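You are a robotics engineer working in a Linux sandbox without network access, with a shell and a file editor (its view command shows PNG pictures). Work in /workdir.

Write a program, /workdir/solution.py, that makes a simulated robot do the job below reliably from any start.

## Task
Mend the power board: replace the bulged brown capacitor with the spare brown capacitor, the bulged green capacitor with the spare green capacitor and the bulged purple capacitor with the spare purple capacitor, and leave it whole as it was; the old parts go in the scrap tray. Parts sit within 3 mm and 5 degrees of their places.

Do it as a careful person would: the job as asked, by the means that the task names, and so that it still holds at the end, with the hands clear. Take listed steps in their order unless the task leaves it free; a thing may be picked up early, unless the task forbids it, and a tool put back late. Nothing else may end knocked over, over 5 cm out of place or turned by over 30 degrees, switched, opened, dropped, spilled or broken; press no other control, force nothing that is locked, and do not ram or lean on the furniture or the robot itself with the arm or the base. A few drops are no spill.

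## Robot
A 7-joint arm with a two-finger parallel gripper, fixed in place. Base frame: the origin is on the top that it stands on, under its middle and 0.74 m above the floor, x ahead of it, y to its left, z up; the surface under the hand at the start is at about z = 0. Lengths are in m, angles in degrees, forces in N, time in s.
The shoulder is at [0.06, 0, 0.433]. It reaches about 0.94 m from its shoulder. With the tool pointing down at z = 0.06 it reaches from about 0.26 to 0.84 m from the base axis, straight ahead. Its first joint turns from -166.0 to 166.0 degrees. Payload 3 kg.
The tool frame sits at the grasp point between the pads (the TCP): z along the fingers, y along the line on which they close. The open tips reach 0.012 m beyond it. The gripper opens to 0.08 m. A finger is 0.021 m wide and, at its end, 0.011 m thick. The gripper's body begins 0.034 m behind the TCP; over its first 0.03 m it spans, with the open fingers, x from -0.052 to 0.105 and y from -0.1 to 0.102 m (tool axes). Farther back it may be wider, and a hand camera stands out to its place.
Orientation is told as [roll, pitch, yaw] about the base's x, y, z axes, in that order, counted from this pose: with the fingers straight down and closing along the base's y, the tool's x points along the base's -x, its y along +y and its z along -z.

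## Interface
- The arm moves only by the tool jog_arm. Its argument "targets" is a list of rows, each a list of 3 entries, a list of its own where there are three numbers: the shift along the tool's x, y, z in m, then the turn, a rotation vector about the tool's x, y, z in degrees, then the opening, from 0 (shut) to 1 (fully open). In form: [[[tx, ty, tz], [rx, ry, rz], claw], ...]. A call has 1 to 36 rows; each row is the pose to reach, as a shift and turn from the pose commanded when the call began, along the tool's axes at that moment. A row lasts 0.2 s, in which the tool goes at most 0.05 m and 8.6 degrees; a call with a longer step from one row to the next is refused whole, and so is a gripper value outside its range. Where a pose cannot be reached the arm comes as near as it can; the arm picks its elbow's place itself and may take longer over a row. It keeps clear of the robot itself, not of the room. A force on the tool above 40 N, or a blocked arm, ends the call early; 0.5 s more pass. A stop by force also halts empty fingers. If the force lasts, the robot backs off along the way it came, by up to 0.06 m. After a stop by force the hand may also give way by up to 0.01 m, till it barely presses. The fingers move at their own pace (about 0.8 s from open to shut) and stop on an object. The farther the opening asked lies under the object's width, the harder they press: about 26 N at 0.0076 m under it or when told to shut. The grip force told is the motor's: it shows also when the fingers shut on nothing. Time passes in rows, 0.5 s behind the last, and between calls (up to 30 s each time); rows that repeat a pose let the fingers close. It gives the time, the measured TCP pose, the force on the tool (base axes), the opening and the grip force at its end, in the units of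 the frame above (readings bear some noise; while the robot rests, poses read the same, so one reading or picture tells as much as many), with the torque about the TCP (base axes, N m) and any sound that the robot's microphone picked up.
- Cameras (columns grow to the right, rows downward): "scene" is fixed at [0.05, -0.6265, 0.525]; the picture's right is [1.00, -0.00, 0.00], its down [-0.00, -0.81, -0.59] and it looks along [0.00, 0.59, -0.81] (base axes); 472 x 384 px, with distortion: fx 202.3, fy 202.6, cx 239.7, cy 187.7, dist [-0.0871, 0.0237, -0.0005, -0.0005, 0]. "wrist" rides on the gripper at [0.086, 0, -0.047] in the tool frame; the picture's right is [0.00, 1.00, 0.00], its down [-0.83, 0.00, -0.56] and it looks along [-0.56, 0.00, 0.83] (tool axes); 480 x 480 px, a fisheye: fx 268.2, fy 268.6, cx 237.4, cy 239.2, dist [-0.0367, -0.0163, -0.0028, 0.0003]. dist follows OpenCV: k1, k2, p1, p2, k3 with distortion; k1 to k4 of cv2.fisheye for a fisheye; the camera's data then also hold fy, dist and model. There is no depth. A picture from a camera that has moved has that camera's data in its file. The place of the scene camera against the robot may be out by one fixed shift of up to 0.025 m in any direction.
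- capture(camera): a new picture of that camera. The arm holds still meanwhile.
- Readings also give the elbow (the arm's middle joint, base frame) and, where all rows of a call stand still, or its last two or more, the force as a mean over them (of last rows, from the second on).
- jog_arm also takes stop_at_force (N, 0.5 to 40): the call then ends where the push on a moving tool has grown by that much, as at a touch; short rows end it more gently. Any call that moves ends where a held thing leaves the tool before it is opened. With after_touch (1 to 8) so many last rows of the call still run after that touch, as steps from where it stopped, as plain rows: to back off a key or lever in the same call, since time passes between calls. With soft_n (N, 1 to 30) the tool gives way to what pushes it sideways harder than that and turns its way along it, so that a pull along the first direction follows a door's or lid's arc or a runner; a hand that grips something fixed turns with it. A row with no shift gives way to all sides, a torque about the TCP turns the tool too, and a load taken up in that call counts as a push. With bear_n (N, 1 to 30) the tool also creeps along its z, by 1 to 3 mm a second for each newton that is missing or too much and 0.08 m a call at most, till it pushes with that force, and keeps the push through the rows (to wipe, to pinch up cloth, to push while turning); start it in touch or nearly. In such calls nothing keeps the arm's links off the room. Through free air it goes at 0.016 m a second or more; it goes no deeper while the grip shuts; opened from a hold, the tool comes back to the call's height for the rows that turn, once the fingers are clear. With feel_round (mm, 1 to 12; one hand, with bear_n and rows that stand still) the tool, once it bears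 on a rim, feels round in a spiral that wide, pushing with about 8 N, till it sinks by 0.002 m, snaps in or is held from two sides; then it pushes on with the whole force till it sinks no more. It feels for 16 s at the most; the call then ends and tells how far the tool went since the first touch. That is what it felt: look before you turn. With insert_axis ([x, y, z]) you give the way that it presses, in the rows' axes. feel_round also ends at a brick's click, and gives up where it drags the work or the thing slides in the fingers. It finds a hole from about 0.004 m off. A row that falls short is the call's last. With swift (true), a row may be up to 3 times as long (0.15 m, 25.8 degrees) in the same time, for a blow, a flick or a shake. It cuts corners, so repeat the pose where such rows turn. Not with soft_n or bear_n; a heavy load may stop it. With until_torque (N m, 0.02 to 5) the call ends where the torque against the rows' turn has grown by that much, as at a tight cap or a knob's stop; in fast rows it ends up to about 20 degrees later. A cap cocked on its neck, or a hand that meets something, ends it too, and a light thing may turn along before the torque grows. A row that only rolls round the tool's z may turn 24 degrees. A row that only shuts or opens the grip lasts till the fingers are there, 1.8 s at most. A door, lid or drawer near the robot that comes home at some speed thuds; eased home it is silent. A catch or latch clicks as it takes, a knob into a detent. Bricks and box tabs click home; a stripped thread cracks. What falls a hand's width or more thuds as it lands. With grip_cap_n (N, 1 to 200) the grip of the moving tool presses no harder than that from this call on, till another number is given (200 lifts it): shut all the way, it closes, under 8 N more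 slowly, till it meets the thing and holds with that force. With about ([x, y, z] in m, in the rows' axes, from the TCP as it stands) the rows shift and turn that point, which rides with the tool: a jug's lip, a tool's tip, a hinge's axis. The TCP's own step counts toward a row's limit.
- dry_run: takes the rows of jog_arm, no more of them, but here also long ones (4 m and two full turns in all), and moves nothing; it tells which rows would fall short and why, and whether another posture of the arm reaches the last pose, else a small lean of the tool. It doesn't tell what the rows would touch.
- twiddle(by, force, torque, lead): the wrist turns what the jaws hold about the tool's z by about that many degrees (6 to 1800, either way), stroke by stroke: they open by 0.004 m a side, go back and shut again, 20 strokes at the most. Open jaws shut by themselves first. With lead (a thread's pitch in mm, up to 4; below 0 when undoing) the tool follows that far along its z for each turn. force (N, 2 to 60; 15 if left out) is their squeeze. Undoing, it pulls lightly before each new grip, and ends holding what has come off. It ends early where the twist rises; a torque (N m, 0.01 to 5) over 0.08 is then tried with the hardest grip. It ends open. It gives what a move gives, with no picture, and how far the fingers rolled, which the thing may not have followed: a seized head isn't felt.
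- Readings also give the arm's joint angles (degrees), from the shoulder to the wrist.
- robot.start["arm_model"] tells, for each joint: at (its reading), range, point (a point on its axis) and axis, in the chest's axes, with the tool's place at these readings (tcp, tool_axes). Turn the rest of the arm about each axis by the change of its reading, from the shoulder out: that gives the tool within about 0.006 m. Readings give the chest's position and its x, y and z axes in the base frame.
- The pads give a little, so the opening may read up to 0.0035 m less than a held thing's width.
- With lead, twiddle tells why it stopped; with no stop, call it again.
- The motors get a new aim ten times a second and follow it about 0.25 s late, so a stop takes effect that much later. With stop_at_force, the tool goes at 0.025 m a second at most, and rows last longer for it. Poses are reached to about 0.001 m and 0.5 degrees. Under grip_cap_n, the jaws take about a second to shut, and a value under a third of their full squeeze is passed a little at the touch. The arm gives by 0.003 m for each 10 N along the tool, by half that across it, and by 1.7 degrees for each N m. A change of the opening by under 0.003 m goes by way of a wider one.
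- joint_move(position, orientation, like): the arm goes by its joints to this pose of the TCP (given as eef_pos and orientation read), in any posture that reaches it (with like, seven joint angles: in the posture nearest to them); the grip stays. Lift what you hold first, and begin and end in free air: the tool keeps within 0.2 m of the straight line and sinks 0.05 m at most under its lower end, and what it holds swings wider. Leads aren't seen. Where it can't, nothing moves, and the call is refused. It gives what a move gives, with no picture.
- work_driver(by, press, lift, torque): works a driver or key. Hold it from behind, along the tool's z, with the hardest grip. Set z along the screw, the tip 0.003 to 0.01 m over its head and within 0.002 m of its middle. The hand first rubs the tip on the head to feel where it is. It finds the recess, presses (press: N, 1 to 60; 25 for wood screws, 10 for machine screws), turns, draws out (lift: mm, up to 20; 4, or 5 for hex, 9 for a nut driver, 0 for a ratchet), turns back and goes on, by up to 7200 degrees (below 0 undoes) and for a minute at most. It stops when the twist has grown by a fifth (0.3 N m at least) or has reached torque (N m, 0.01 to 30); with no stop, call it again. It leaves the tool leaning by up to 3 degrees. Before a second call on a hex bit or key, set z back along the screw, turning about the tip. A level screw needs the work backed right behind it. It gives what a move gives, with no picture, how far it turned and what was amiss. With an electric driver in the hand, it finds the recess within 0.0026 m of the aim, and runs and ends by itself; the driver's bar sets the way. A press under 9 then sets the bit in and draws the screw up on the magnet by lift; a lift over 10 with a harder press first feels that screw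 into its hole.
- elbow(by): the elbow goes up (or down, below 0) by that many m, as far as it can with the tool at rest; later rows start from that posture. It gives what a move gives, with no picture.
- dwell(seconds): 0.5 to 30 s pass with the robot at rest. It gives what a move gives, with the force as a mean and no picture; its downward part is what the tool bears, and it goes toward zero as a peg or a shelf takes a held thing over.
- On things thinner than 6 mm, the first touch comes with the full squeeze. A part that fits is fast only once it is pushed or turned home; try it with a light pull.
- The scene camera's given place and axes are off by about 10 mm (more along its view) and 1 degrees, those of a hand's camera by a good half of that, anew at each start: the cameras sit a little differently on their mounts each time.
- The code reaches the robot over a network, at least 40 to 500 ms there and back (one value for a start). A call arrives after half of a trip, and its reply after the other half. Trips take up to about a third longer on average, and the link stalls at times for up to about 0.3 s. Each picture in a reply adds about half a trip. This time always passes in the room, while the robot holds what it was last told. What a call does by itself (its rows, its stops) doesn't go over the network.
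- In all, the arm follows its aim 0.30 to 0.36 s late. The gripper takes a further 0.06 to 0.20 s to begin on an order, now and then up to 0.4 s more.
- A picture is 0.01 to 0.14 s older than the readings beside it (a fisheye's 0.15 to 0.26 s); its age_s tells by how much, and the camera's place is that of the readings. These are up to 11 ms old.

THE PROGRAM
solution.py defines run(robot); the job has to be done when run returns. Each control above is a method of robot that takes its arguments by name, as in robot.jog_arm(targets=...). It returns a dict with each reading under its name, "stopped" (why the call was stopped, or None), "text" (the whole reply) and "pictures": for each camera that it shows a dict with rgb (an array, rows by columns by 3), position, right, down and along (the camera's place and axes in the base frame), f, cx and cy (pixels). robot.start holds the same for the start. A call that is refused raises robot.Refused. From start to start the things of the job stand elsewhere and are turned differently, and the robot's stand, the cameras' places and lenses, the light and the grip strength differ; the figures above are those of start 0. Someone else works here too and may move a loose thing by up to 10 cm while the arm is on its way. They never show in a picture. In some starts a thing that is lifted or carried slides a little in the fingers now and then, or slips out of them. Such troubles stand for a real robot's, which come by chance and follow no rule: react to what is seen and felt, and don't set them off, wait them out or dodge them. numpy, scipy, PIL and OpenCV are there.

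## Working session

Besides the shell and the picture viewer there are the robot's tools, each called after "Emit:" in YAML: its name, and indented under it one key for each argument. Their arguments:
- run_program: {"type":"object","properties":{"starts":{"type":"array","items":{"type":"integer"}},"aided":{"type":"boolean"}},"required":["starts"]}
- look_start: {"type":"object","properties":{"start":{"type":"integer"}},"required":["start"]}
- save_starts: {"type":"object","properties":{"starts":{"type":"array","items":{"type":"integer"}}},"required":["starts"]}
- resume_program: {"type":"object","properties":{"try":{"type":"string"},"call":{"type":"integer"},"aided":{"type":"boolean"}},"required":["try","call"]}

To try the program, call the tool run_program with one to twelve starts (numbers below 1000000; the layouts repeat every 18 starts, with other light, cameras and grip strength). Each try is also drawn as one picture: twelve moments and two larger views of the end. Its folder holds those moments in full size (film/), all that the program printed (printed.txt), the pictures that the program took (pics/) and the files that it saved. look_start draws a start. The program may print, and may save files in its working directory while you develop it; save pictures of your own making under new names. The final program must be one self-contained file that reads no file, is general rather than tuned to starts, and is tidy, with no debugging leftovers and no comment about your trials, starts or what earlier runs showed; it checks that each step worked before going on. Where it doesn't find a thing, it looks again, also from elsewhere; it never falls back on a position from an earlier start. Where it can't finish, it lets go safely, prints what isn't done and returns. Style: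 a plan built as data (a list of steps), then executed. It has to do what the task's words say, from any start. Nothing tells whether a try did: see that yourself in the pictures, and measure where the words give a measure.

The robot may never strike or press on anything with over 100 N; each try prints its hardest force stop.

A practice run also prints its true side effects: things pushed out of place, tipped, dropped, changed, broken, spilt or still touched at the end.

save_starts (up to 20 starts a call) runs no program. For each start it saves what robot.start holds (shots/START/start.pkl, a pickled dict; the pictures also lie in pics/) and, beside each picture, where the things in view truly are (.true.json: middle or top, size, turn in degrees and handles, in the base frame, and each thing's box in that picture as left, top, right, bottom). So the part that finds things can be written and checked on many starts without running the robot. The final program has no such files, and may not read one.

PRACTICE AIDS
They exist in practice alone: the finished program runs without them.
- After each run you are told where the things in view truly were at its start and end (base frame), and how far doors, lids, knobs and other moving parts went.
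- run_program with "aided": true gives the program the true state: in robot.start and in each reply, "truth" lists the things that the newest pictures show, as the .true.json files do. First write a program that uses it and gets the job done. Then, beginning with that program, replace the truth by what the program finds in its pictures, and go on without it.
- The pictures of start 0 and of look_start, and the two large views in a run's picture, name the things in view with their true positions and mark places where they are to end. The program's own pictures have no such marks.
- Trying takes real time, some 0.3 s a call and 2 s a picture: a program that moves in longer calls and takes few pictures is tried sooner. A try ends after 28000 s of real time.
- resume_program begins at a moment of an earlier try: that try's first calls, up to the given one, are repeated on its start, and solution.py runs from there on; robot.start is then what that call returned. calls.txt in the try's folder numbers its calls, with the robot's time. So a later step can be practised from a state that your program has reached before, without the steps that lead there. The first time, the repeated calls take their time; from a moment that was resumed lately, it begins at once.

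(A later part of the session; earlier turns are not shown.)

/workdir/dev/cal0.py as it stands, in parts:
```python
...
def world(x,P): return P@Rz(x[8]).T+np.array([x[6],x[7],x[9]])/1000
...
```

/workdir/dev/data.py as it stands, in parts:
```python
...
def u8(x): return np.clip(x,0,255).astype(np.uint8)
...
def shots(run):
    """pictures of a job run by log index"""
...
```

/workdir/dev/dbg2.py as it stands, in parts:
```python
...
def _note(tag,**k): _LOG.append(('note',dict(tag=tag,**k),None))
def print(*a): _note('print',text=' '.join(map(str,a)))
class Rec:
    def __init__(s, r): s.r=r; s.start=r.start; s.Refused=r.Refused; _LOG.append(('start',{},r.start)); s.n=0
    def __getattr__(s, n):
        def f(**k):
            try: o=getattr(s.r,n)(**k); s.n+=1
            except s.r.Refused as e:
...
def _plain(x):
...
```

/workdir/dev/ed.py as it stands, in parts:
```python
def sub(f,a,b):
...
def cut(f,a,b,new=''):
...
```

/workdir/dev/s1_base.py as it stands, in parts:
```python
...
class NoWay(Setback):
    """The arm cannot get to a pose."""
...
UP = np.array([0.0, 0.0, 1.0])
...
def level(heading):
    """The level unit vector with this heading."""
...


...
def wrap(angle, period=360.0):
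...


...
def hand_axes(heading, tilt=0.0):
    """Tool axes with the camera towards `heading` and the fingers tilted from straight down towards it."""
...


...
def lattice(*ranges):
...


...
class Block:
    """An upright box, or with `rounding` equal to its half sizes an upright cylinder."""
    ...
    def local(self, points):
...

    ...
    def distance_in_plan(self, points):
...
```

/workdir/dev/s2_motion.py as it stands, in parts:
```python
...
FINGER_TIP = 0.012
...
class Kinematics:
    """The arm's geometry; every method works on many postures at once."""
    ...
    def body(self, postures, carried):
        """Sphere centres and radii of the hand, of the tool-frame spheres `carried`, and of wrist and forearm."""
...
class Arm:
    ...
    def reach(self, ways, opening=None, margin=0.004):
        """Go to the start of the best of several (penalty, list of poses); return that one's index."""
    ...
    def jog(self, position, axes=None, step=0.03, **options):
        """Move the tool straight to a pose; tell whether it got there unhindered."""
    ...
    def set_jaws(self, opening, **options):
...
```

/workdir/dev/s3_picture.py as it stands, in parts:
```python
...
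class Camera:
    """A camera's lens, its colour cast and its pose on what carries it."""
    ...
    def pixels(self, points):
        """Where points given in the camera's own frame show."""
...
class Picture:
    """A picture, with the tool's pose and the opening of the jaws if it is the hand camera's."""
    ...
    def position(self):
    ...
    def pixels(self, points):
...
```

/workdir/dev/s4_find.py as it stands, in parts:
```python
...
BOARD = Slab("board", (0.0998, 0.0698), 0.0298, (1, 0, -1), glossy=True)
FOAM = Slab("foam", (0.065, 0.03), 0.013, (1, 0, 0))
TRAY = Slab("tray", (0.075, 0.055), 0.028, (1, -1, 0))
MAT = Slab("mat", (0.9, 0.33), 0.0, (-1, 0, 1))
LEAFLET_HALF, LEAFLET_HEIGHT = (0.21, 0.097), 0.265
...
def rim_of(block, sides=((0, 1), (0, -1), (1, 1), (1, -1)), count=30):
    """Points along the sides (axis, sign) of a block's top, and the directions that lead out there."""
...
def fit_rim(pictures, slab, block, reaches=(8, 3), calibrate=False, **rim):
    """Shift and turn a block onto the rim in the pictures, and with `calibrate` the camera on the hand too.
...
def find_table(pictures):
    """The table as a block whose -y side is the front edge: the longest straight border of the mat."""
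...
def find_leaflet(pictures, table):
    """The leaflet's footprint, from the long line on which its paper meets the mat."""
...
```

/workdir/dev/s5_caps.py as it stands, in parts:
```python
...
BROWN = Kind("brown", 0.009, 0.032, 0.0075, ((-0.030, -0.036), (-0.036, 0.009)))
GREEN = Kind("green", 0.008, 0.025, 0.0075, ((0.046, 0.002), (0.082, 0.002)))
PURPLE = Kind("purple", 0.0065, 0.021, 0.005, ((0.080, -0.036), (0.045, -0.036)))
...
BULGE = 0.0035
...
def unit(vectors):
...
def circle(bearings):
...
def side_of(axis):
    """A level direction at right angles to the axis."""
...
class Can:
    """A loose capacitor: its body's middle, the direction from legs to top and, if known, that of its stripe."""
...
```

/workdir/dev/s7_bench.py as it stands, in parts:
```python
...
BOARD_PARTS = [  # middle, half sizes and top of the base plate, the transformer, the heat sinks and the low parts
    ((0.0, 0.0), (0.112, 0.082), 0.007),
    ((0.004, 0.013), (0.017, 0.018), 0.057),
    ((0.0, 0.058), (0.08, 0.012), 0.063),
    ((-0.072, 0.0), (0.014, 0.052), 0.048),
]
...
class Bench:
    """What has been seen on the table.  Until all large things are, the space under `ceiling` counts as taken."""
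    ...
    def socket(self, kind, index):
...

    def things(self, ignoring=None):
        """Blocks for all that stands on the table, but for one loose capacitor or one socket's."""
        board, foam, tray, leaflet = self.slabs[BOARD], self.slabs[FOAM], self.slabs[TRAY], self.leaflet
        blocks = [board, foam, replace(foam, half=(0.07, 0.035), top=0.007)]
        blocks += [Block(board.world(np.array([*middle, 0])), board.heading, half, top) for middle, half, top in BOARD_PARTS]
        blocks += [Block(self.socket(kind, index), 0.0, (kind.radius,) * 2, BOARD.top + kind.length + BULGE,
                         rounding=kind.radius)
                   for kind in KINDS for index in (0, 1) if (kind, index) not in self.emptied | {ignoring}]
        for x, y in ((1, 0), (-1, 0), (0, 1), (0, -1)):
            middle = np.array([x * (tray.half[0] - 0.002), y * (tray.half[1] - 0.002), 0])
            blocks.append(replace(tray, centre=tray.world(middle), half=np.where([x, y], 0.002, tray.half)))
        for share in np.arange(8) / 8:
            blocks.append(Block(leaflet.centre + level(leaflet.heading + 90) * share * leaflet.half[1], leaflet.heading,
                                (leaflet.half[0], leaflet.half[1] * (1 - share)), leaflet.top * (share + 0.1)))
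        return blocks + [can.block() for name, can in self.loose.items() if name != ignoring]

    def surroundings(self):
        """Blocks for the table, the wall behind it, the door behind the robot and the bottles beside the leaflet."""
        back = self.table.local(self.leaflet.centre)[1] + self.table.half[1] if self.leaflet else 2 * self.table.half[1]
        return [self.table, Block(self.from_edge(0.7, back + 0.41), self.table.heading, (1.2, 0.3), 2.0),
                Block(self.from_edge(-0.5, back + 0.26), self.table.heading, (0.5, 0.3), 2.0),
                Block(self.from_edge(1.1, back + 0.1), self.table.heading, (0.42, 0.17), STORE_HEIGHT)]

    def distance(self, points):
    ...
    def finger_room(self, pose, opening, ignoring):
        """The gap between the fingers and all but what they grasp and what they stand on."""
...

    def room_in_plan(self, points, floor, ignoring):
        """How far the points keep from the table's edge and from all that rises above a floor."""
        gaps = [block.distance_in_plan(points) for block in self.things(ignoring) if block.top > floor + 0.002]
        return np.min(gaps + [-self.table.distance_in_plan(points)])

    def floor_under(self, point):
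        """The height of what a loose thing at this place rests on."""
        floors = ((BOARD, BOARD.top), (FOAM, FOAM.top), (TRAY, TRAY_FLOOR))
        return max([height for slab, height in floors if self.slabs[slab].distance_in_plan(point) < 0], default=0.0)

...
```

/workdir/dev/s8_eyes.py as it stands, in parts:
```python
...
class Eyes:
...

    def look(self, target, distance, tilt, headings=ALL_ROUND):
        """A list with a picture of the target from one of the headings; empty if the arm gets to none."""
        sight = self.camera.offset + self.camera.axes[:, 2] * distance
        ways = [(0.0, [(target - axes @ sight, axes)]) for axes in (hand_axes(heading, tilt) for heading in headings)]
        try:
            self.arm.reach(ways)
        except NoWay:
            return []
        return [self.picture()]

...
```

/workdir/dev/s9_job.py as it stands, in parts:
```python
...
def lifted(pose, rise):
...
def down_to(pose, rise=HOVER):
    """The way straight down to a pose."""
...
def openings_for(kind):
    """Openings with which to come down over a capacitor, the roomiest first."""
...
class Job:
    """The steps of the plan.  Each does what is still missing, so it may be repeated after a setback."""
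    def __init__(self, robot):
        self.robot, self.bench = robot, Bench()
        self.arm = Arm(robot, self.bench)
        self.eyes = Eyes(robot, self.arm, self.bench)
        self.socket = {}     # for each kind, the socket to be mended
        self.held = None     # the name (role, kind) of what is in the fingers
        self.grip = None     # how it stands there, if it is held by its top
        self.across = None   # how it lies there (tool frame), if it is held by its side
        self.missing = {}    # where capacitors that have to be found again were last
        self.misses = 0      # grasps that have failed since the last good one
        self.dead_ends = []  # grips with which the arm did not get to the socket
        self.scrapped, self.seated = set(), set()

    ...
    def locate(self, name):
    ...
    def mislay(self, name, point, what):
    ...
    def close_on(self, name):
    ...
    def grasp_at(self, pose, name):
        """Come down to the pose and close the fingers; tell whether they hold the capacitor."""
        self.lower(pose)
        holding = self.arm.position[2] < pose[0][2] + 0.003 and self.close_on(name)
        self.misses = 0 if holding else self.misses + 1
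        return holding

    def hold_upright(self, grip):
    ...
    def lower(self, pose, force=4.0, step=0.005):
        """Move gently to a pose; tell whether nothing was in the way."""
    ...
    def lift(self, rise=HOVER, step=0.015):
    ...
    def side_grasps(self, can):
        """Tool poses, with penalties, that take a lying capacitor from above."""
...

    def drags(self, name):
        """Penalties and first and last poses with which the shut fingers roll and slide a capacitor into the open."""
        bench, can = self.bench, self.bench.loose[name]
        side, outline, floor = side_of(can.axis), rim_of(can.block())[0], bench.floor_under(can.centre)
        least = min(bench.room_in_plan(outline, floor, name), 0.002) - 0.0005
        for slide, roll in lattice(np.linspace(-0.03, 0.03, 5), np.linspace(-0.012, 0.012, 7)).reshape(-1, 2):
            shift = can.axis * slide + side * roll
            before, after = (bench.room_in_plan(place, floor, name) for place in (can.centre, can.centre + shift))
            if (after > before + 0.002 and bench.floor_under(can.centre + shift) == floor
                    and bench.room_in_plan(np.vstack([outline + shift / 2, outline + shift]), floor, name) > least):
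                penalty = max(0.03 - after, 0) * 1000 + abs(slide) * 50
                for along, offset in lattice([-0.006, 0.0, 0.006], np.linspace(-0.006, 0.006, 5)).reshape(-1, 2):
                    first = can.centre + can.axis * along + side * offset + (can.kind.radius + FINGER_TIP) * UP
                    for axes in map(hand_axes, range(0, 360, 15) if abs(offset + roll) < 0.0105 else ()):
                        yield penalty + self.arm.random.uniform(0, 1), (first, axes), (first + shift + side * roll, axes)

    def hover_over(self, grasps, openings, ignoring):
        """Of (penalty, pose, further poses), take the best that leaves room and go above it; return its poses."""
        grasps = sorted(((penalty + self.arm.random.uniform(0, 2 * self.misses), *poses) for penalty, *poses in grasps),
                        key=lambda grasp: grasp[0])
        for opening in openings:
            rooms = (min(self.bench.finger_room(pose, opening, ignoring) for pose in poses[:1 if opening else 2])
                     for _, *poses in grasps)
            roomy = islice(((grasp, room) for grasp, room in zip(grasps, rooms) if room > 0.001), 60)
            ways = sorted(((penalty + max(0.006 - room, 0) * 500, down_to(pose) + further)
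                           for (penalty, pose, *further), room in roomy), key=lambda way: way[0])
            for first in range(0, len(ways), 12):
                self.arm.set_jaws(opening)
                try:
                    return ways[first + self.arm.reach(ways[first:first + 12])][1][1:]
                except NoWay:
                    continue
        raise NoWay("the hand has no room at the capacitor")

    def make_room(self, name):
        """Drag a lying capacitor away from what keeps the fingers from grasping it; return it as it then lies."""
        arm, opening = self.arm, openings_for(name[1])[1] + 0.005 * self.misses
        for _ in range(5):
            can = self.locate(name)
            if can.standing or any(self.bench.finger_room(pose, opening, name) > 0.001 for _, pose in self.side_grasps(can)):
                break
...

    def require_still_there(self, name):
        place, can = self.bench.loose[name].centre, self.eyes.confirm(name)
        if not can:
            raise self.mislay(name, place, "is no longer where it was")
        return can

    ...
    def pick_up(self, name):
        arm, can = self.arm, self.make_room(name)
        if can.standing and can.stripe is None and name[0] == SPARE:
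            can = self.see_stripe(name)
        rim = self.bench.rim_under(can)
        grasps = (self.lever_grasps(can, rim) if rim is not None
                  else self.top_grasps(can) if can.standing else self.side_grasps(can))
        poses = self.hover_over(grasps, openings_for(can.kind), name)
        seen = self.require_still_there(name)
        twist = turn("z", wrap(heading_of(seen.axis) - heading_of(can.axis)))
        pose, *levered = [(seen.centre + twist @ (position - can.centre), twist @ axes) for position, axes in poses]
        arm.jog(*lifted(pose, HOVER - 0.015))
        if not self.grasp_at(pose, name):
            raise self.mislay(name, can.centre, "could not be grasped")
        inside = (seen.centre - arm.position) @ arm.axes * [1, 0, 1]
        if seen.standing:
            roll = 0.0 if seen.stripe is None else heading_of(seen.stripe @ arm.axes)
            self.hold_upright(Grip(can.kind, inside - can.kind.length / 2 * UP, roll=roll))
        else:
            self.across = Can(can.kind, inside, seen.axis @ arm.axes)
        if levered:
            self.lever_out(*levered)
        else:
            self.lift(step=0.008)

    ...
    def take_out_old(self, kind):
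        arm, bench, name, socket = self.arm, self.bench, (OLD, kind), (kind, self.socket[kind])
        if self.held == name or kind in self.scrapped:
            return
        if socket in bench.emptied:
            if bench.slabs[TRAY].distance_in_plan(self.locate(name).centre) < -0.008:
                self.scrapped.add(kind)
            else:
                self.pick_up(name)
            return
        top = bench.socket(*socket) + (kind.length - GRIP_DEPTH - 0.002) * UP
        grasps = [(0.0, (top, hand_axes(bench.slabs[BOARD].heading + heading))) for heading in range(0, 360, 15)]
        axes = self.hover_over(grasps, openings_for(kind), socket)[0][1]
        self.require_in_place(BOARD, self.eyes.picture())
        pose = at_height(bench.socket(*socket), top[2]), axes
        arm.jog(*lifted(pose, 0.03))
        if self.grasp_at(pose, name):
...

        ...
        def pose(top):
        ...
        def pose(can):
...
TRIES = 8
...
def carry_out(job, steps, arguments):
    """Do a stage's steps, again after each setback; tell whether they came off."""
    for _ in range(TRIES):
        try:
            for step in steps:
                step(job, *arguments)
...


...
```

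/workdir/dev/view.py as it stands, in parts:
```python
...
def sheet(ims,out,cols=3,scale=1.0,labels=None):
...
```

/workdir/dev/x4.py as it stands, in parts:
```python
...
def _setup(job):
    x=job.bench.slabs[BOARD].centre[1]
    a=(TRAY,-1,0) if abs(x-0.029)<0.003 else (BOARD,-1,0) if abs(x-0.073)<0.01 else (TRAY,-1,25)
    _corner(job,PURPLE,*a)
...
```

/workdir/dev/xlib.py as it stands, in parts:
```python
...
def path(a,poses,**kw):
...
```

```bash
cd /workdir/dev; python tr.py 039_start10 -q | cut -c1-150 | sed -n '/Done: dev/,$p' | sed -n '43,66p'; python tr.py 035_start13 500 509| cut -c1-150; python tr.py 035_start17 310 320| cut -c1-150; python tr.py 039_start10 193 216 | cut -c1-150;  python tr.py 039_start13 -q | cut -c1-150 | sed -n '/Done: dev/,$p' | sed -n '7,40p'
```

```text
298     fit_can (can(purple [301.4 -18.2  41. ] U) 5.25e-06)
299     fit_can (can(purple [199.1  53.4   8.4] U) 7.62e-06)
300 == inspect ((spare purple) [598.6  23.7  28. ])
301   dry: would fall short: row 1 (row 1: joint 5, 6 at its end (1 is at the shoulder); short by 0.273 m and 20.0 degrees; another posture of the arm
311     fit_can (can(purple [584.4 -37.3   9. ] -10) 0.309)
313 == drags ((spare purple))
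321     fit_can (can(purple [585.6 -38.4   9. ] -5) 0.595)
326 == inspect ((spare purple) [583.2 -44.2  18.2])
335     fit_can (can(purple [586.  -37.9   7. ] 172) 0.771)
337 == drags ((spare purple))
344     fit_can (can(purple [586.  -38.4   7. ] -12) 0.646)
349 == inspect ((spare purple) [573.2 -43.2  16.2])
358     fit_can (can(purple [565.3 -39.8   7.6] -7) 0.852)
360 == drags ((spare purple))
367     fit_can (can(purple [565.3 -39.9   7.6] -5) 0.734)
372 == inspect ((spare purple) [549.7 -43.4  16.8])
381     fit_can (can(purple [544.  -41.6   7.2] 172) 0.853)
383 == drags ((spare purple))
384 >>> the hand has no room at the capacitor
385 == recover ()
388 == pick_up ((spare purple))
389 == drags ((spare purple))
390 >>> the hand has no room at the capacitor
391 == recover ()
500   c377 t553 jog_a  [406.  386.1  61.9] [   0    0 -135] F [0.1 0.4 1.3] op12.2  
501   c378 t556 jog_a {'stop_at_force': 3.0} [405.7 385.7  25.8] [   0    0 -135] F [0.  0.  0.5] op12.2  stopped in row 8: the force on the tool chan
502   c379 t557 jog_a  [405.6 385.6  25.7] [   0    0 -135] F [-0.6  0.1  0.9] op25.3  
503   c380 t559 jog_a  [405.  385.4  96. ] [   0    0 -135] F [ 0.1 -0.5 -0.3] op25.3  
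504 == inspect ((bulged purple) [405.4 385.6  27. ])
506   c382 t562 joint  [363.8 394.4  77.2] [   5    8 -159] F [-0.3  0.  -0.2] op25.3  
507   c383 t564 joint  [362.9 383.   95.3] [  0  34 180] F [ 0.1 -0.1  0.1] op25.3  
509   capture
310   c231 t301 jog_a  [ 435.6 -348.    67.5] [  0   0 135] F [-0.2 -0.1 -0.4] op15.0  
311   c232 t304 jog_a {'stop_at_force': 3.0} [ 436.  -347.8   29.3] [  0   0 135] F [ 0.  -0.6  1.3] op15.0  stopped in row 8: the force on the tool c
312   c233 t305 jog_a  [ 435.9 -347.1   29.1] [  0   0 135] F [ 0.6 -0.4 -0.1] op28.1  
313   c234 t307 jog_a  [ 435.1 -346.8   98.5] [  0   0 135] F [ 0.4 -0.6 -0.5] op28.1  
314 == inspect ((bulged green) [ 436.  -347.7   31. ])
316   c236 t309 joint  [ 446.9 -304.1   83. ] [  4   8 112] F [-0.3  0.3  0.5] op28.1  
317   c237 t311 joint  [ 435.  -304.8   97.3] [ 0 34 90] F [ 0.6 -0.2 -0.1] op28.1  
319   capture
193 == inspect ((spare purple) [207.2 207.    6.5])
195   c151 t175 joint  [446.  116.9 117.2] [  0  22 -44] F [ 0.4 -0.4  0. ] op24.8  
196   c152 t177 joint  [248.  176.  100.8] [  0  34 -45] F [ 0.   0.5 -0.5] op24.8  
198   capture
200   c156 t181 joint  [271.  191.9 155. ] [  0  34 -45] F [-0.5  0.1 -0.3] op24.8  
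201   c157 t183 joint  [212.4 220.3 147.6] [0 5 0] F [0.  0.3 0.9] op24.8  
202   c158 t185 joint  [210.5 218.7  93.4] [0 5 0] F [ 0.4  0.5 -0.7] op24.8  
204   capture
205     fit_can (can(purple [207.3 212.8  15.8] U) 6.59e-06)
206 == inspect ((spare purple) [860.5 128.3   6.5])
208   dry: would fall short: row 1 (row 1: joint 6 at its end (1 is at the shoulder); short by 0.009 m and 3.0 degrees; another posture of the arm rea
210   dry: would fall short: row 1 (row 1: joint 7 at its end (1 is at the shoulder); short by 0.109 m and 30.0 degrees; another posture of the arm re
212 == inspect ((spare purple) [320.6  29.   29.8])
215   c168 t212 joint  [213.4 221.3 147.3] [0 5 0] F [-0.6  0.  -0.6] op24.8  
216   c169 t215 joint  [389.8  37.3 184.4] [ 0 34  0] F [-0.3  0.3  0.2] op24.8  
153 == pick_up ((spare purple))
154 == inspect ((spare purple) [485.1 358.2   6.5])
163     fit_can (can(purple [457.  365.5   7.2] 65) 0.843)
165 == drags ((spare purple))
173     fit_can (can(purple [457.5 365.9   7.2] 66) 0.886)
178 == inspect ((spare purple) [457.  348.9  16.5])
187     fit_can (can(purple [443.8 352.    7.3] 65) 0.899)
189 == drags ((spare purple))
197     fit_can (can(purple [451.9 342.3   7.3] 50) -0.704)
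198 >>> the spare purple capacitor is no longer where it was
199 == recover ()
202 == pick_up ((spare purple))
203 == inspect ((spare purple) [443.8 352.    7.3])
212     fit_can (can(purple [443.9 351.2   8.1] 66) 0.456)
214 == drags ((spare purple))
221     fit_can (can(purple [448.4 339.7   8.1] 47) -0.718)
222 >>> the spare purple capacitor is no longer where it was
223 == recover ()
226 == pick_up ((spare purple))
227 == inspect ((spare purple) [443.9 351.2   8.1])
236     fit_can (can(purple [443.6 351.4   9.3] 67) 0.44)
238 == drags ((spare purple))
245     fit_can (can(purple [450.9 343.2   9.3] 50) -0.738)
246 >>> the spare purple capacitor is no longer where it was
247 == recover ()
250 == pick_up ((spare purple))
251 == inspect ((spare purple) [443.6 351.4   9.3])
260     fit_can (can(purple [443.6 351.1   8.6] 67) 0.448)
262 == drags ((spare purple))
269     fit_can (can(purple [450.5 342.6   8.6] 49) -0.717)
270 >>> the spare purple capacitor is no longer where it was
271 == recover ()
274 == pick_up ((spare purple))
275 == inspect ((spare purple) [443.6 351.1   8.6])
```

```bash
cd /workdir/dev; cat > t.py <<'E'
from data import *
for run,a,b in (('035_start13',503,507),('035_start17',313,317),('039_start10',196,216)):
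    G=shots(run); L=G.log; K=Kinematics(L[0][2])
    S=[G[i] for i in G.ids[:3]]; cam=G[G.ids[-1]].camera
    for p in S: p.camera=cam
    tb=fit_rim(S,MAT,find_table(S),sides=((1,-1),),count=120)[0]; lf=find_leaflet(S,tb)
    T=[t for i in range(a) if isinstance(L[i][2],dict) for t in L[i][2].get('truth') or [] if t['name']=='repair leaflet'][-1]
    tr=Block(np.array(T['centre']),T['yaw'],LEAFLET_HALF,LEAFLET_HEIGHT); print(run,T,'est local',tr.local(lf.centre),wrap(lf.heading-tr.heading,180))
    Q=[np.array(L[i][2]['joint angles']) for i in range(a,b+1) if L[i][0] in('joint_move','jog_arm') and isinstance(L[i][2],dict)]
    for q0,q1 in zip(Q,Q[1:]):
        c,r=K.body(np.linspace(q0,q1,12),np.zeros((0,4)))
        def gap(leaflet):
            B=[Block(leaflet.centre + level(leaflet.heading + 90) * share * leaflet.half[1]*0, leaflet.heading,(leaflet.half[0], leaflet.half[1] * (1 - share)), leaflet.top * (share + 0.1)) for share in np.arange(8)/8]
            g=np.min([b.distance(c)-r for b in B],0); return g.min().round(3),np.unravel_index(g.argmin(),g.shape)
        def gap2(leaflet):
            B=[Block(leaflet.centre + level(leaflet.heading + 90) * share * leaflet.half[1], leaflet.heading,(leaflet.half[0], leaflet.half[1] * (1 - share)), leaflet.top * (share + 0.1)) for share in np.arange(8)/8]
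            g=np.min([b.distance(c)-r for b in B],0); return g.min().round(3),np.unravel_index(g.argmin(),g.shape)
        print(np.round(q1),'A-frame',gap(tr),'leaning',gap2(tr),'est',gap2(lf),len(r))
E
python t.py 2>&1 | sed 's/np.int64//g;s/np.float64//g'
```

```text
035_start13 {'name': 'repair leaflet', 'centre': [0.172, 0.492, 0.133], 'size': [0.42, 0.193, 0.265], 'yaw': 44.0, 'tilt': 0, 'foot_top_z': [0.0, 0.265]} est local [0.    0.001] 1.150870150429256
[  80.   39.  -20.  134.   26.    7. -162.] A-frame ((0.028), ((11), (0))) leaning ((0.051), ((11), (0))) est ((0.052), ((11), (0))) 52
[ 108.   51.  -34.  138.   48.  -10. -142.] A-frame ((0.01), ((11), (47))) leaning ((0.044), ((4), (0))) est ((0.046), ((4), (0))) 52
035_start17 {'name': 'repair leaflet', 'centre': [0.557, -0.123, 0.133], 'size': [0.42, 0.193, 0.265], 'yaw': -40.0, 'tilt': 0, 'foot_top_z': [0.0, 0.265]} est local [-0.005  0.003] 1.0735522574879042
[ -10.   38.  -20.  135.   28.    6. -164.] A-frame ((0.039), ((11), (0))) leaning ((0.061), ((10), (0))) est ((0.063), ((11), (0))) 52
[  16.   50.  -33.  140.   47.  -12. -142.] A-frame ((0.002), ((11), (47))) leaning ((0.05), ((11), (47))) est ((0.05), ((11), (47))) 52
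039_start10 {'name': 'repair leaflet', 'centre': [0.482, 0.296, 0.133], 'size': [0.42, 0.193, 0.265], 'yaw': -7.0, 'tilt': 0, 'foot_top_z': [0.0, 0.265]} est local [-0.008  0.002] -0.43376419285354473
[ 38.   7.  -6. 163.  65.  38.  16.] A-frame ((0.016), ((5), (29))) leaning ((0.05), ((0), (14))) est ((0.053), ((0), (14))) 52
[ 70.   5.  -4. 172.  46.   7.  19.] A-frame ((-0.011), ((7), (14))) leaning ((0.028), ((8), (14))) est ((0.028), ((9), (14))) 52
[ 67.  23.   4. 159.  94.   3. -24.] A-frame ((0.01), ((6), (36))) leaning ((0.027), ((8), (36))) est ((0.021), ((6), (14))) 52
[ 71.   5.  -5. 172.  48.   6.  18.] A-frame ((0.01), ((5), (36))) leaning ((0.027), ((5), (14))) est ((0.021), ((5), (14))) 52
[ 12.  12.  -6. 145.   5.  58.   1.] A-frame ((-0.031), ((3), (36))) leaning ((0.019), ((3), (14))) est ((0.019), ((2), (14))) 52
```

View /workdir/runs/035_start13/film.png

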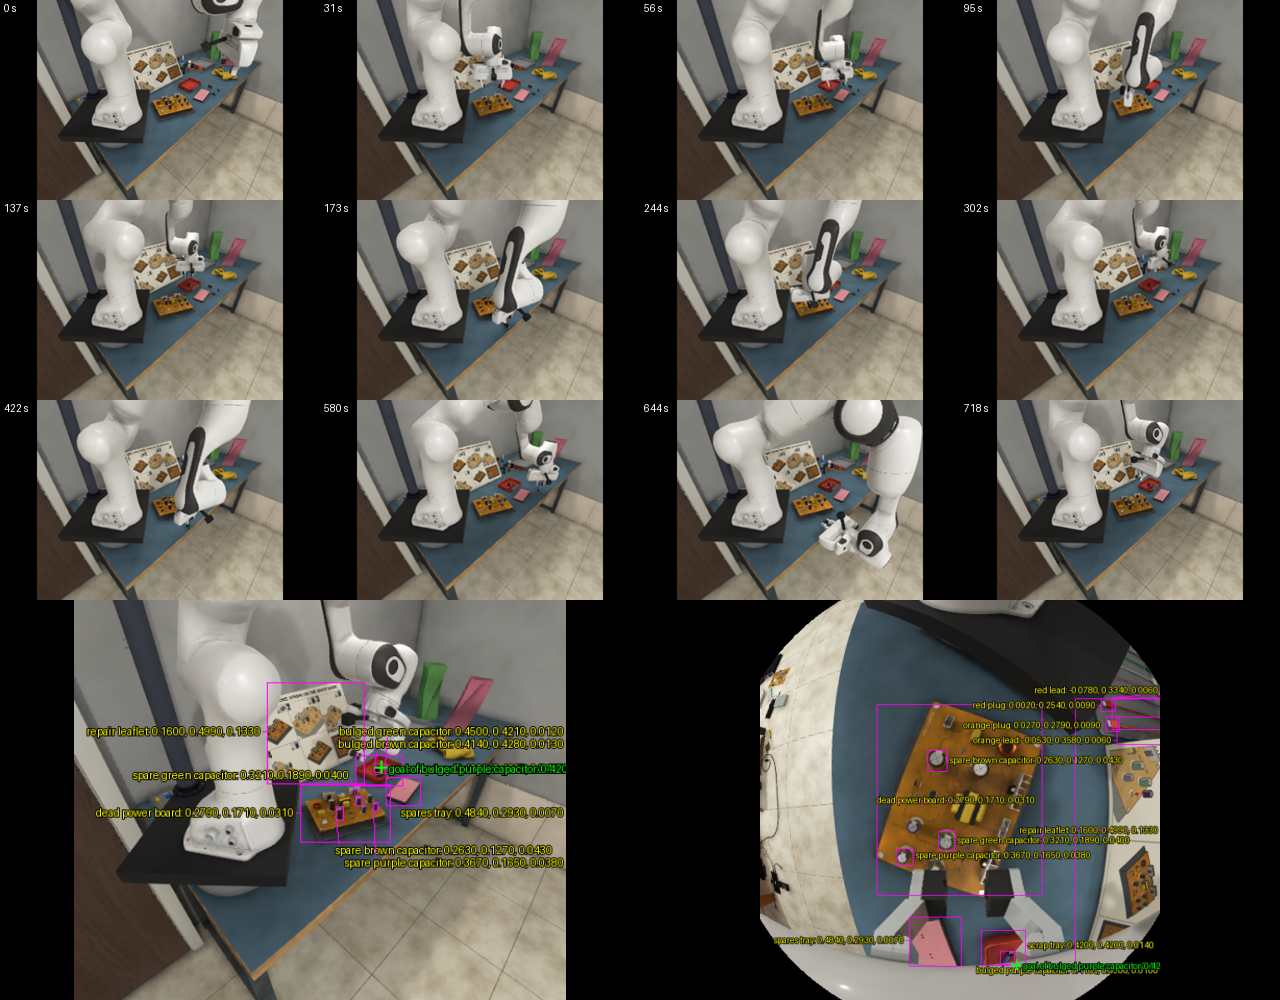

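```bash
cd /workdir/dev; cat > t.py <<'E'
from data import *
ims=[]
for run in ('035_start13','035_start17'):
    G=shots(run); L=G.log; cam=G[G.ids[-1]].camera
    T=[t for i in range(100) if isinstance(L[i][2],dict) for t in L[i][2].get('truth') or [] if t['name']=='repair leaflet'][-1]
    tr=Block(np.array(T['centre']),T['yaw'],LEAFLET_HALF,0.0)
    sc=L[0][2]['pictures']['scene']
    for p in [Picture(sc['rgb'],Camera(sc)),G[G.ids[0]],G[G.ids[2]]]:
        if hasattr(p,'i'): p.camera=cam
        im=u8(p.rgb).copy()
        for y,z,c in ((0,0.265,(0,255,0)),(0.097,0.265,(255,0,0)),(-0.097,0,(0,255,255)),(0.097,0,(255,255,0))):
            for P in p.pixels(tr.world(np.array([[x,y,z] for x in np.linspace(-0.21,0.21,15)]))): cv2.circle(im,tuple(np.round(P).astype(int).tolist()),1,c,-1)
        ims.append(im)
sheet(ims,'../v/a.png',3)
E
python t.py
```

```text
(no output)
```

View /workdir/v/a.png

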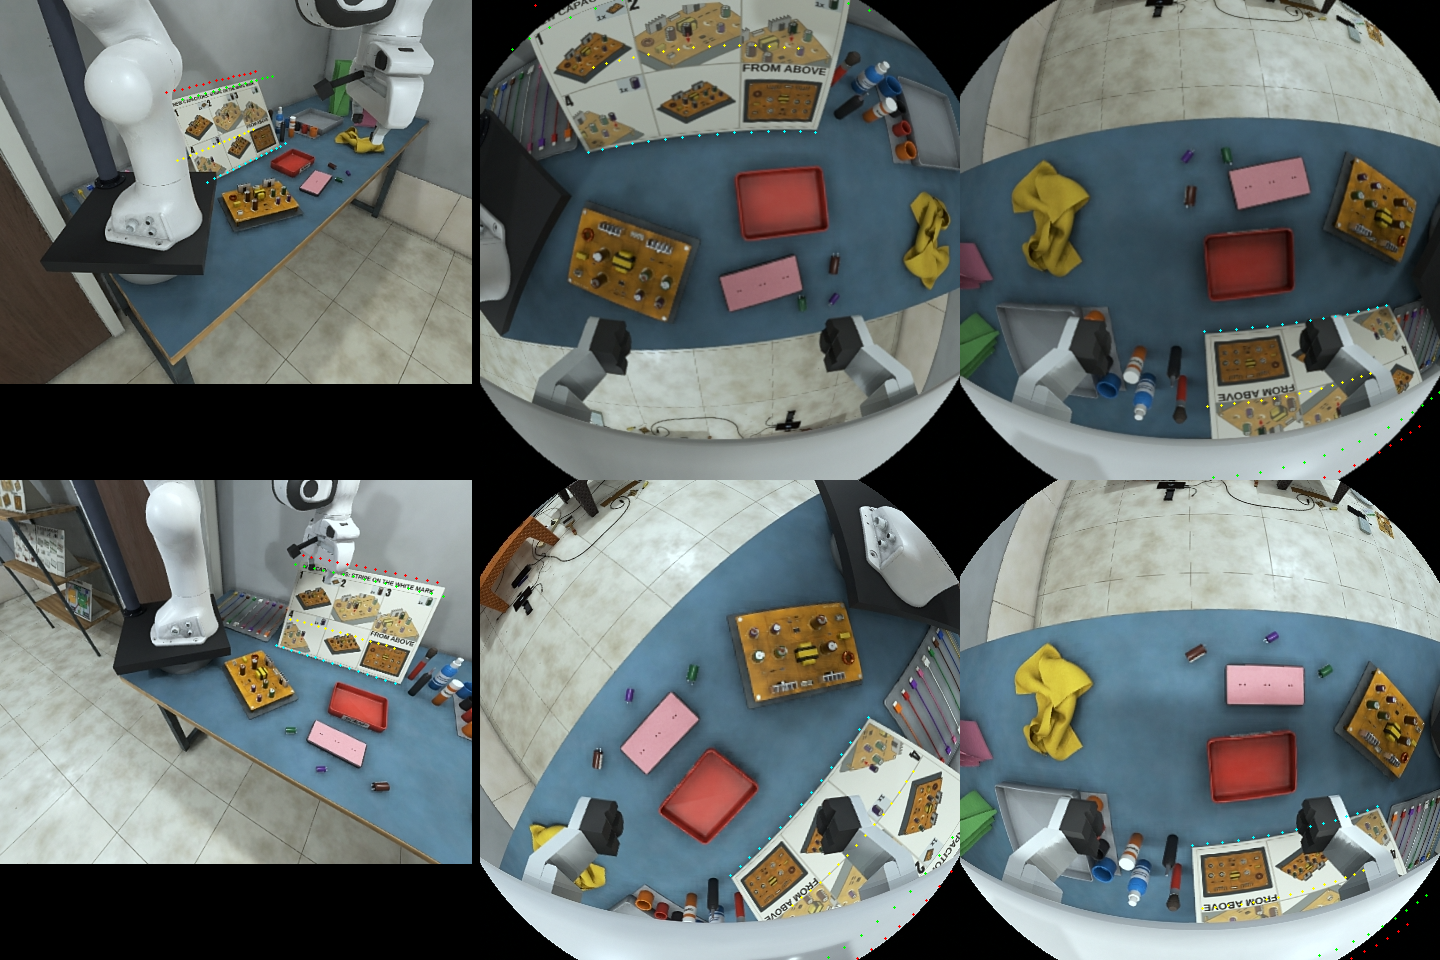

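```bash
cd /workdir/dev; cat > /tmp/e.py <<'E'
import sys; sys.path.insert(0,'/workdir/dev')
from ed import *
cut('s7_bench.py','    def things(','    def surroundings(','''    def fixtures(self, ignoring=None):
        """Blocks for the board, the trays and the leaflet, but for one socket's capacitor."""
        board, foam, tray, leaflet = self.slabs[BOARD], self.slabs[FOAM], self.slabs[TRAY], self.leaflet
        blocks = [board, foam, replace(foam, half=(0.07, 0.035), top=0.007)]
        blocks += [Block(board.world(np.array([*middle, 0])), board.heading, half, top) for middle, half, top in BOARD_PARTS]
        blocks += [Block(self.socket(kind, index), 0.0, (kind.radius,) * 2, BOARD.top + kind.length + BULGE,
                         rounding=kind.radius)
                   for kind in KINDS for index in (0, 1) if (kind, index) not in self.emptied | {ignoring}]
        for x, y in ((1, 0), (-1, 0), (0, 1), (0, -1)):
            middle = np.array([x * (tray.half[0] - 0.002), y * (tray.half[1] - 0.002), 0])
            blocks.append(replace(tray, centre=tray.world(middle), half=np.where([x, y], 0.002, tray.half)))
        return blocks + [replace(leaflet, half=(leaflet.half[0] + 0.015, leaflet.half[1] * (1 - 0.8 * share)),
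                                 top=leaflet.top * (share + 0.125)) for share in np.arange(8) / 8]

    def things(self, ignoring=None):
        """Blocks for all that stands on the table, but for one loose capacitor or one socket's."""
        return self.fixtures(ignoring) + [can.block() for name, can in self.loose.items() if name != ignoring]

''')
cut('s7_bench.py','    def room_in_plan(','    def floor_under(','''    def room_in_plan(self, points, floor, ignoring, overhang=0.0):
        """How far points keep from the table's edge and from what rises above a floor; less `overhang` if it is tall."""
        gaps = [block.distance_in_plan(points) - overhang * (block.top > floor + 0.016)
                for block in self.things(ignoring) if block.top > floor + 0.002]
        return np.min(gaps + [-self.table.distance_in_plan(points)])

    def hides(self, target, eye):
        """Whether something stands close before a point as seen from a camera's place."""
        sight = target + np.outer(np.arange(0.004, 0.06, 0.002), unit(eye - target))
        return self.ceiling is None and any(block.distance(sight).min() < 0 for block in self.fixtures())

''')
sub('s8_eyes.py','''        ways = [(0.0, [(target - axes @ sight, axes)]) for axes in (hand_axes(heading, tilt) for heading in headings)]
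        try:
            self.arm.reach(ways)
''','''        poses = [(target - axes @ sight, axes) for axes in (hand_axes(heading, tilt) for heading in headings)]
        try:
            self.arm.reach([(self.blindness(target, pose), [pose]) for pose in poses])
''')
sub('s8_eyes.py','''    def look(self, target''','''    def blindness(self, target, pose):
        """The penalty for a tool pose from which the camera would not see the target."""
        return 5.0 * self.bench.hides(target, pose[0] + pose[1] @ self.camera.offset)

    def look(self, target''')
cut('s9_job.py','    def drags(','    def require_still_there(','''    def drags(self, name):
        """Penalties and first and last poses with which the shut fingers roll and slide a capacitor into the open."""
        bench, can = self.bench, self.bench.loose[name]
        side, outline, floor = side_of(can.axis), rim_of(can.block())[0], bench.floor_under(can.centre)
        least = min(bench.room_in_plan(outline, floor, name), 0.002) - 0.0005
        for slide, roll in lattice([0, -0.02, 0.02, -0.05, 0.05], np.linspace(-0.012, 0.012, 7)).reshape(-1, 2):
            shift = can.axis * slide + side * roll
            before, after = (bench.room_in_plan(place, floor, name, 0.011) for place in (can.centre, can.centre + shift))
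            swept = outline + shift * np.linspace(0.25, 1, 4)[:, None, None]
            if (after > before + 0.002 and bench.floor_under(can.centre + shift) == floor
                    and bench.room_in_plan(swept, floor, name) > least):
                for along, offset in lattice([-0.006, 0.0, 0.006], np.linspace(-0.006, 0.006, 5)).reshape(-1, 2):
                    first = can.centre + can.axis * along + side * offset + (can.kind.radius + FINGER_TIP) * UP
                    for axes in map(hand_axes, range(0, 360, 15) if abs(offset + roll) < 0.0105 else ()):
                        penalty = max(0.03 - after, 0) * 1000 + abs(slide) * 50 + self.arm.random.uniform(0, 1)
                        yield penalty, (first, axes), (first + shift + side * roll, axes)

    def hover_over(self, grasps, openings, target, ignoring):
        """Of (penalty, pose, further poses), take the best that leaves room and go above it; return its poses."""
        grasps = sorted(((penalty + self.arm.random.uniform(0, 2 * self.caution), poses) for penalty, *poses in grasps),
                        key=lambda grasp: grasp[0])
        for opening in openings:
            rooms = (min(self.bench.finger_room(pose, opening, ignoring) for pose in poses[:1 if opening else 2])
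                     for _, poses in grasps)
            ways = list(islice(((penalty + max(0.006 - room, 0) * 500, down_to(poses[0]) + poses[1:])
                                for (penalty, poses), room in zip(grasps, rooms) if room > 0.001), 100))
            ways = sorted(((penalty + self.eyes.blindness(target, way[0]), way) for penalty, way in ways),
                          key=lambda way: way[0])
            for first in range(0, len(ways), 12):
                self.arm.set_jaws(opening)
                try:
                    return ways[first + self.arm.reach(ways[first:first + 12])][1][1:]
                except NoWay:
                    continue
        raise NoWay("the hand has no room at the capacitor")

    def make_room(self, name):
        """Drag a lying capacitor away from what keeps the fingers from grasping it; return it as it then lies."""
        arm, opening = self.arm, openings_for(name[1])[1] + 0.005 * self.caution
        for _ in range(5):
            can = self.locate(name)
            if can.standing or any(self.bench.finger_room(pose, opening, name) > 0.001 for _, pose in self.side_grasps(can)):
                break
            try:
                first, last = self.hover_over(self.drags(name), [0.0], can.centre, name)
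            except NoWay:
                break
            self.require_still_there(name)
            arm.jog(*lifted(first, 0.02))
            self.lower(lifted(first, -0.004), force=2.0, step=0.003)
            if abs(arm.position[2] - first[0][2]) < 0.003:
                arm.jog(arm.aim[0] + last[0] - first[0], step=0.002, bear_n=3)
            self.lift()
            self.mislay(name, can.centre + last[0] - first[0], "has been dragged")
        return self.locate(name)

''')
sub('s9_job.py','self.hover_over(grasps, openings_for(can.kind), name)','self.hover_over(grasps, openings_for(can.kind), can.centre, name)')
sub('s9_job.py','self.hover_over(grasps, openings_for(kind), socket)','self.hover_over(grasps, openings_for(kind), top + 0.01 * UP, socket)')
sub('s9_job.py','''        self.misses = 0      # grasps that have failed since the last good one
''','''        self.caution = 0     # grows with repeated setbacks: more room is asked for, and other grasps are tried
''')
sub('s9_job.py','''        holding = self.arm.position[2] < pose[0][2] + 0.003 and self.close_on(name)
        self.misses = 0 if holding else self.misses + 1
        return holding
''','''        return self.arm.position[2] < pose[0][2] + 0.003 and self.close_on(name)
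''')
sub('s9_job.py','''    for _ in range(TRIES):
        try:
''','''    for setbacks in range(TRIES):
        job.caution = int(np.clip(setbacks - 1, 0, 3))
        try:
''')
sub('dbg2.py',"def print(*a): _note('print',text=' '.join(map(str,a)))","""def print(*a):
    b=_ST.get('job') and _ST['job'].bench; d=lambda x:x and x.__dict__.copy()
    _note('print',text=' '.join(map(str,a)),bench=b and dict(table=d(b.table),leaflet=d(b.leaflet),slabs={k.shade:d(v) for k,v in b.slabs.items()},loose={(k[0],k[1].colour):_plain(v) for k,v in b.loose.items()},emptied=[(k.colour,i) for k,i in b.emptied]))
_ji=Job.__init__
def _jinit(s,r): _ST['job']=s; _ji(s,r)
Job.__init__=_jinit""")
E
python /tmp/e.py; cat >> data.py <<'E'
def bench_at(L,i):
    """the bench as logged at the last print up to log index i"""
    KK=dict(brown=BROWN,green=GREEN,purple=PURPLE); d=[k['bench'] for n,k,o in L[:i+1] if n=='note' and k.get('bench')][-1]
    b=Bench(); b.ceiling=None; b.table=Block(**d['table']); b.leaflet=Block(**d['leaflet']); b.slabs={s:Block(**d['slabs'][s.shade]) for s in (BOARD,FOAM,TRAY)}
    b.loose={(r,KK[c]):Can(KK[c],v['centre'],v['axis'],v['stripe']) for (r,c),v in d['loose'].items()}; b.emptied={(KK[c],i) for c,i in d['emptied']}
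    return b
E
python - <<'E'
from ed import *
sub('/workdir/dev/x4.py','(BOARD,-1,0) if abs(x-0.073)<0.01','(TRAY,-1,-15) if abs(x-0.073)<0.01')
E
sh build.sh x4.py
```

```text
2006 ../solution.py
```

Emit:
run_program:
  starts: [10,16,13,17]
  aided: true

```text
start 10: the program ran to its end; ended at 365 s after 278 calls; force stops 1, the hardest at 40 N; side effects: none; picture: runs/040_start10/film.png
truly, at the start (base frame, m): dead power board middle [0.321, 0.029, 0.031], turned 22.0 degrees; spare brown capacitor middle [0.526, -0.162, 0.009], turned -85.0 degrees; spare green capacitor middle [0.69, -0.095, 0.008], turned -149.0 degrees; spare purple capacitor middle [0.771, -0.044, 0.007], turned -45.0 degrees; bulged brown capacitor middle [0.306, -0.015, 0.045], turned 22.0 degrees; bulged green capacitor middle [0.363, 0.048, 0.041], turned 22.0 degrees; bulged purple capacitor middle [0.409, 0.025, 0.039], turned 22.0 degrees; scrap top [0.598, 0.024, 0.004], turned 168.0 degrees; repair leaflet middle [0.482, 0.296, 0.133], turned -7.0 degrees; dusting brush middle [0.73, 0.283, 0.065], turned 180.0 degrees; orange lead middle [0.216, 0.341, 0.006]; dust blower middle [0.735, 0.213, 0.059], turned 180.0 degrees; orange plug middle [0.216, 0.228, 0.009], turned 0.0 degrees; red lead middle [0.181, 0.341, 0.006]; red plug middle [0.181, 0.228, 0.009], turned 0.0 degrees; screen spray middle [0.8, 0.283, 0.062], turned 0.0 degrees
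truly, at the end (base frame, m): dead power board middle [0.321, 0.029, 0.031], turned 22.0 degrees; spare brown capacitor middle [0.526, -0.162, 0.009], turned -85.0 degrees; spare green capacitor middle [0.69, -0.095, 0.008], turned -149.0 degrees; spare purple capacitor middle [0.408, 0.025, 0.038], turned 22.0 degrees; bulged brown capacitor middle [0.306, -0.015, 0.045], turned 22.0 degrees; bulged green capacitor middle [0.363, 0.048, 0.041], turned 22.0 degrees; bulged purple capacitor middle [0.612, 0.033, 0.01], turned 17.0 degrees; scrap top [0.598, 0.024, 0.004], turned 168.0 degrees; spares tray middle [0.554, -0.101, 0.007], turned -2.0 degrees; scrap tray middle [0.598, 0.024, 0.014], turned 168.0 degrees; repair leaflet middle [0.482, 0.296, 0.133], turned -7.0 degrees; orange plug middle [0.216, 0.228, 0.009], turned 0.0 degrees; red plug middle [0.181, 0.228, 0.009], turned 0.0 degrees; purple plug middle [0.146, 0.228, 0.009], turned 0.0 degrees; orange lead middle [0.216, 0.341, 0.006]; red lead middle [0.181, 0.341, 0.006]
8 of 8 cpu 32 MB 252 []

start 16: the program ran to its end; ended at 302 s after 202 calls; force stops 1, the hardest at 40 N; side effects: none; picture: runs/040_start16/film.png
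truly, at the start (base frame, m): dead power board middle [0.32, 0.073, 0.031], turned 26.0 degrees; spare brown capacitor middle [0.586, -0.065, 0.009], turned 69.0 degrees; spare green capacitor middle [0.644, -0.08, 0.008], turned 179.0 degrees; spare purple capacitor middle [0.665, 0.044, 0.006], turned 85.0 degrees; bulged brown capacitor middle [0.309, 0.027, 0.045], turned 26.0 degrees; bulged green capacitor middle [0.36, 0.095, 0.041], turned 26.0 degrees; bulged purple capacitor middle [0.407, 0.076, 0.039], turned 26.0 degrees; scrap top [0.583, 0.174, 0.004], turned 13.0 degrees; repair leaflet middle [0.475, 0.384, 0.133], turned 6.0 degrees; scrap tray middle [0.583, 0.174, 0.014], turned 13.0 degrees; spares tray middle [0.558, 0.023, 0.007], turned -1.0 degrees; dust blower middle [0.735, 0.313, 0.059], turned 180.0 degrees; dusting brush middle [0.73, 0.383, 0.065], turned 180.0 degrees; swab tube middle [0.805, 0.313, 0.047], turned 0.0 degrees; screen spray middle [0.8, 0.383, 0.062], turned 0.0 degrees
truly, at the end (base frame, m): dead power board middle [0.32, 0.073, 0.031], turned 26.0 degrees; spare brown capacitor middle [0.586, -0.065, 0.009], turned 69.0 degrees; spare green capacitor middle [0.644, -0.08, 0.008], turned 179.0 degrees; spare purple capacitor middle [0.407, 0.076, 0.038], turned 26.0 degrees; bulged brown capacitor middle [0.309, 0.027, 0.045], turned 26.0 degrees; bulged green capacitor middle [0.36, 0.095, 0.041], turned 26.0 degrees; bulged purple capacitor middle [0.548, 0.177, 0.01], turned 60.0 degrees; scrap top [0.583, 0.178, 0.004], turned 13.0 degrees; spares tray middle [0.557, 0.022, 0.007], turned -1.0 degrees; scrap tray middle [0.583, 0.178, 0.014], turned 13.0 degrees; repair leaflet middle [0.475, 0.384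, 0.133], turned 6.0 degrees; orange plug middle [0.216, 0.328, 0.009], turned 0.0 degrees; red plug middle [0.181, 0.328, 0.009], turned 0.0 degrees; purple plug middle [0.146, 0.328, 0.009], turned 0.0 degrees; pink plug middle [0.111, 0.328, 0.009], turned 0.0 degrees; white plug middle [0.076, 0.328, 0.009], turned 0.0 degrees
8 of 8 cpu 18 MB 248 []

start 13: the program ran to its end; ended at 380 s after 269 calls; force stops 1, the hardest at 40 N; side effects: none; picture: runs/040_start13/film.png
truly, at the start (base frame, m): dead power board middle [0.279, 0.171, 0.031], turned 20.0 degrees; spare brown capacitor middle [0.568, 0.404, 0.009], turned -145.0 degrees; spare green capacitor middle [0.568, 0.312, 0.008], turned -129.0 degrees; spare purple capacitor middle [0.618, 0.353, 0.007], turned -176.0 degrees; bulged brown capacitor middle [0.263, 0.127, 0.045], turned 20.0 degrees; bulged green capacitor middle [0.321, 0.189, 0.041], turned 20.0 degrees; bulged purple capacitor middle [0.366, 0.165, 0.039], turned 20.0 degrees; scrap top [0.42, 0.42, 0.004], turned 46.0 degrees; spares tray middle [0.484, 0.293, 0.007], turned 55.0 degrees
truly, at the end (base frame, m): dead power board middle [0.279, 0.171, 0.031], turned 20.0 degrees; spare brown capacitor middle [0.568, 0.404, 0.009], turned -145.0 degrees; spare green capacitor middle [0.568, 0.312, 0.008], turned -129.0 degrees; spare purple capacitor middle [0.366, 0.165, 0.038], turned 20.0 degrees; bulged brown capacitor middle [0.263, 0.127, 0.045], turned 20.0 degrees; bulged green capacitor middle [0.321, 0.189, 0.041], turned 20.0 degrees; bulged purple capacitor middle [0.403, 0.423, 0.01], turned 20.0 degrees; scrap top [0.422, 0.42, 0.004], turned 47.0 degrees; spares tray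 middle [0.486, 0.292, 0.007], turned 55.0 degrees; scrap tray middle [0.422, 0.42, 0.014], turned 47.0 degrees; repair leaflet middle [0.172, 0.492, 0.133], turned 44.0 degrees
8 of 8 cpu 32 MB 258 []

start 17: the program ran to its end; ended at 337 s after 260 calls; force stops 0; side effects: none; picture: runs/040_start17/film.png
truly, at the start (base frame, m): dead power board middle [0.212, -0.204, 0.031], turned -79.0 degrees; spare brown capacitor middle [0.391, -0.57, 0.009], turned -104.0 degrees; spare green capacitor middle [0.253, -0.388, 0.008], turned 74.0 degrees; spare purple capacitor middle [0.284, -0.499, 0.006], turned 77.0 degrees; bulged brown capacitor middle [0.171, -0.181, 0.045], turned -79.0 degrees; bulged green capacitor middle [0.223, -0.248, 0.041], turned -79.0 degrees; bulged purple capacitor middle [0.192, -0.289, 0.039], turned -79.0 degrees; scrap top [0.464, -0.371, 0.004], turned -41.0 degrees; repair leaflet middle [0.557, -0.123, 0.133], turned -40.0 degrees; orange plug middle [0.314, 0.008, 0.009], turned -45.0 degrees; orange lead middle [0.394, 0.088, 0.006]; red plug middle [0.289, 0.033, 0.009], turned -45.0 degrees; red lead middle [0.369, 0.113, 0.006]; purple plug middle [0.264, 0.058, 0.009], turned -45.0 degrees; purple lead middle [0.344, 0.138, 0.006]; orange plug middle [0.474, 0.168, 0.009], turned -45.0 degrees
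truly, at the end (base frame, m): dead power board middle [0.212, -0.204, 0.031], turned -79.0 degrees; spare brown capacitor middle [0.391, -0.57, 0.009], turned -104.0 degrees; spare green capacitor middle [0.253, -0.388, 0.008], turned 74.0 degrees; spare purple capacitor middle [0.192, -0.289, 0.038], turned -79.0 degrees; bulged brown capacitor middle [0.171, -0.181, 0.045], turned -79.0 degrees; bulged green capacitor middle [0.223, -0.248, 0.041], turned -79.0 degrees; bulged purple capacitor middle [0.467, -0.382, 0.01], turned -161.0 degrees; scrap top [0.463, -0.372, 0.004], turned -41.0 degrees; spares tray middle [0.349, -0.452, 0.007], turned -46.0 degrees; scrap tray middle [0.463, -0.372, 0.014], turned -41.0 degrees; orange plug middle [0.314, 0.008, 0.009], turned -45.0 degrees; red plug middle [0.289, 0.033, 0.009], turned -45.0 degrees; repair leaflet middle [0.557, -0.123, 0.133], turned -40.0 degrees; purple plug middle [0.264, 0.058, 0.009], turned -45.0 degrees; pink plug middle [0.24, 0.083, 0.009], turned -45.0 degrees; white plug middle [0.215, 0.107, 0.009], turned -45.0 degrees
8 of 8 cpu 25 MB 258 []
```

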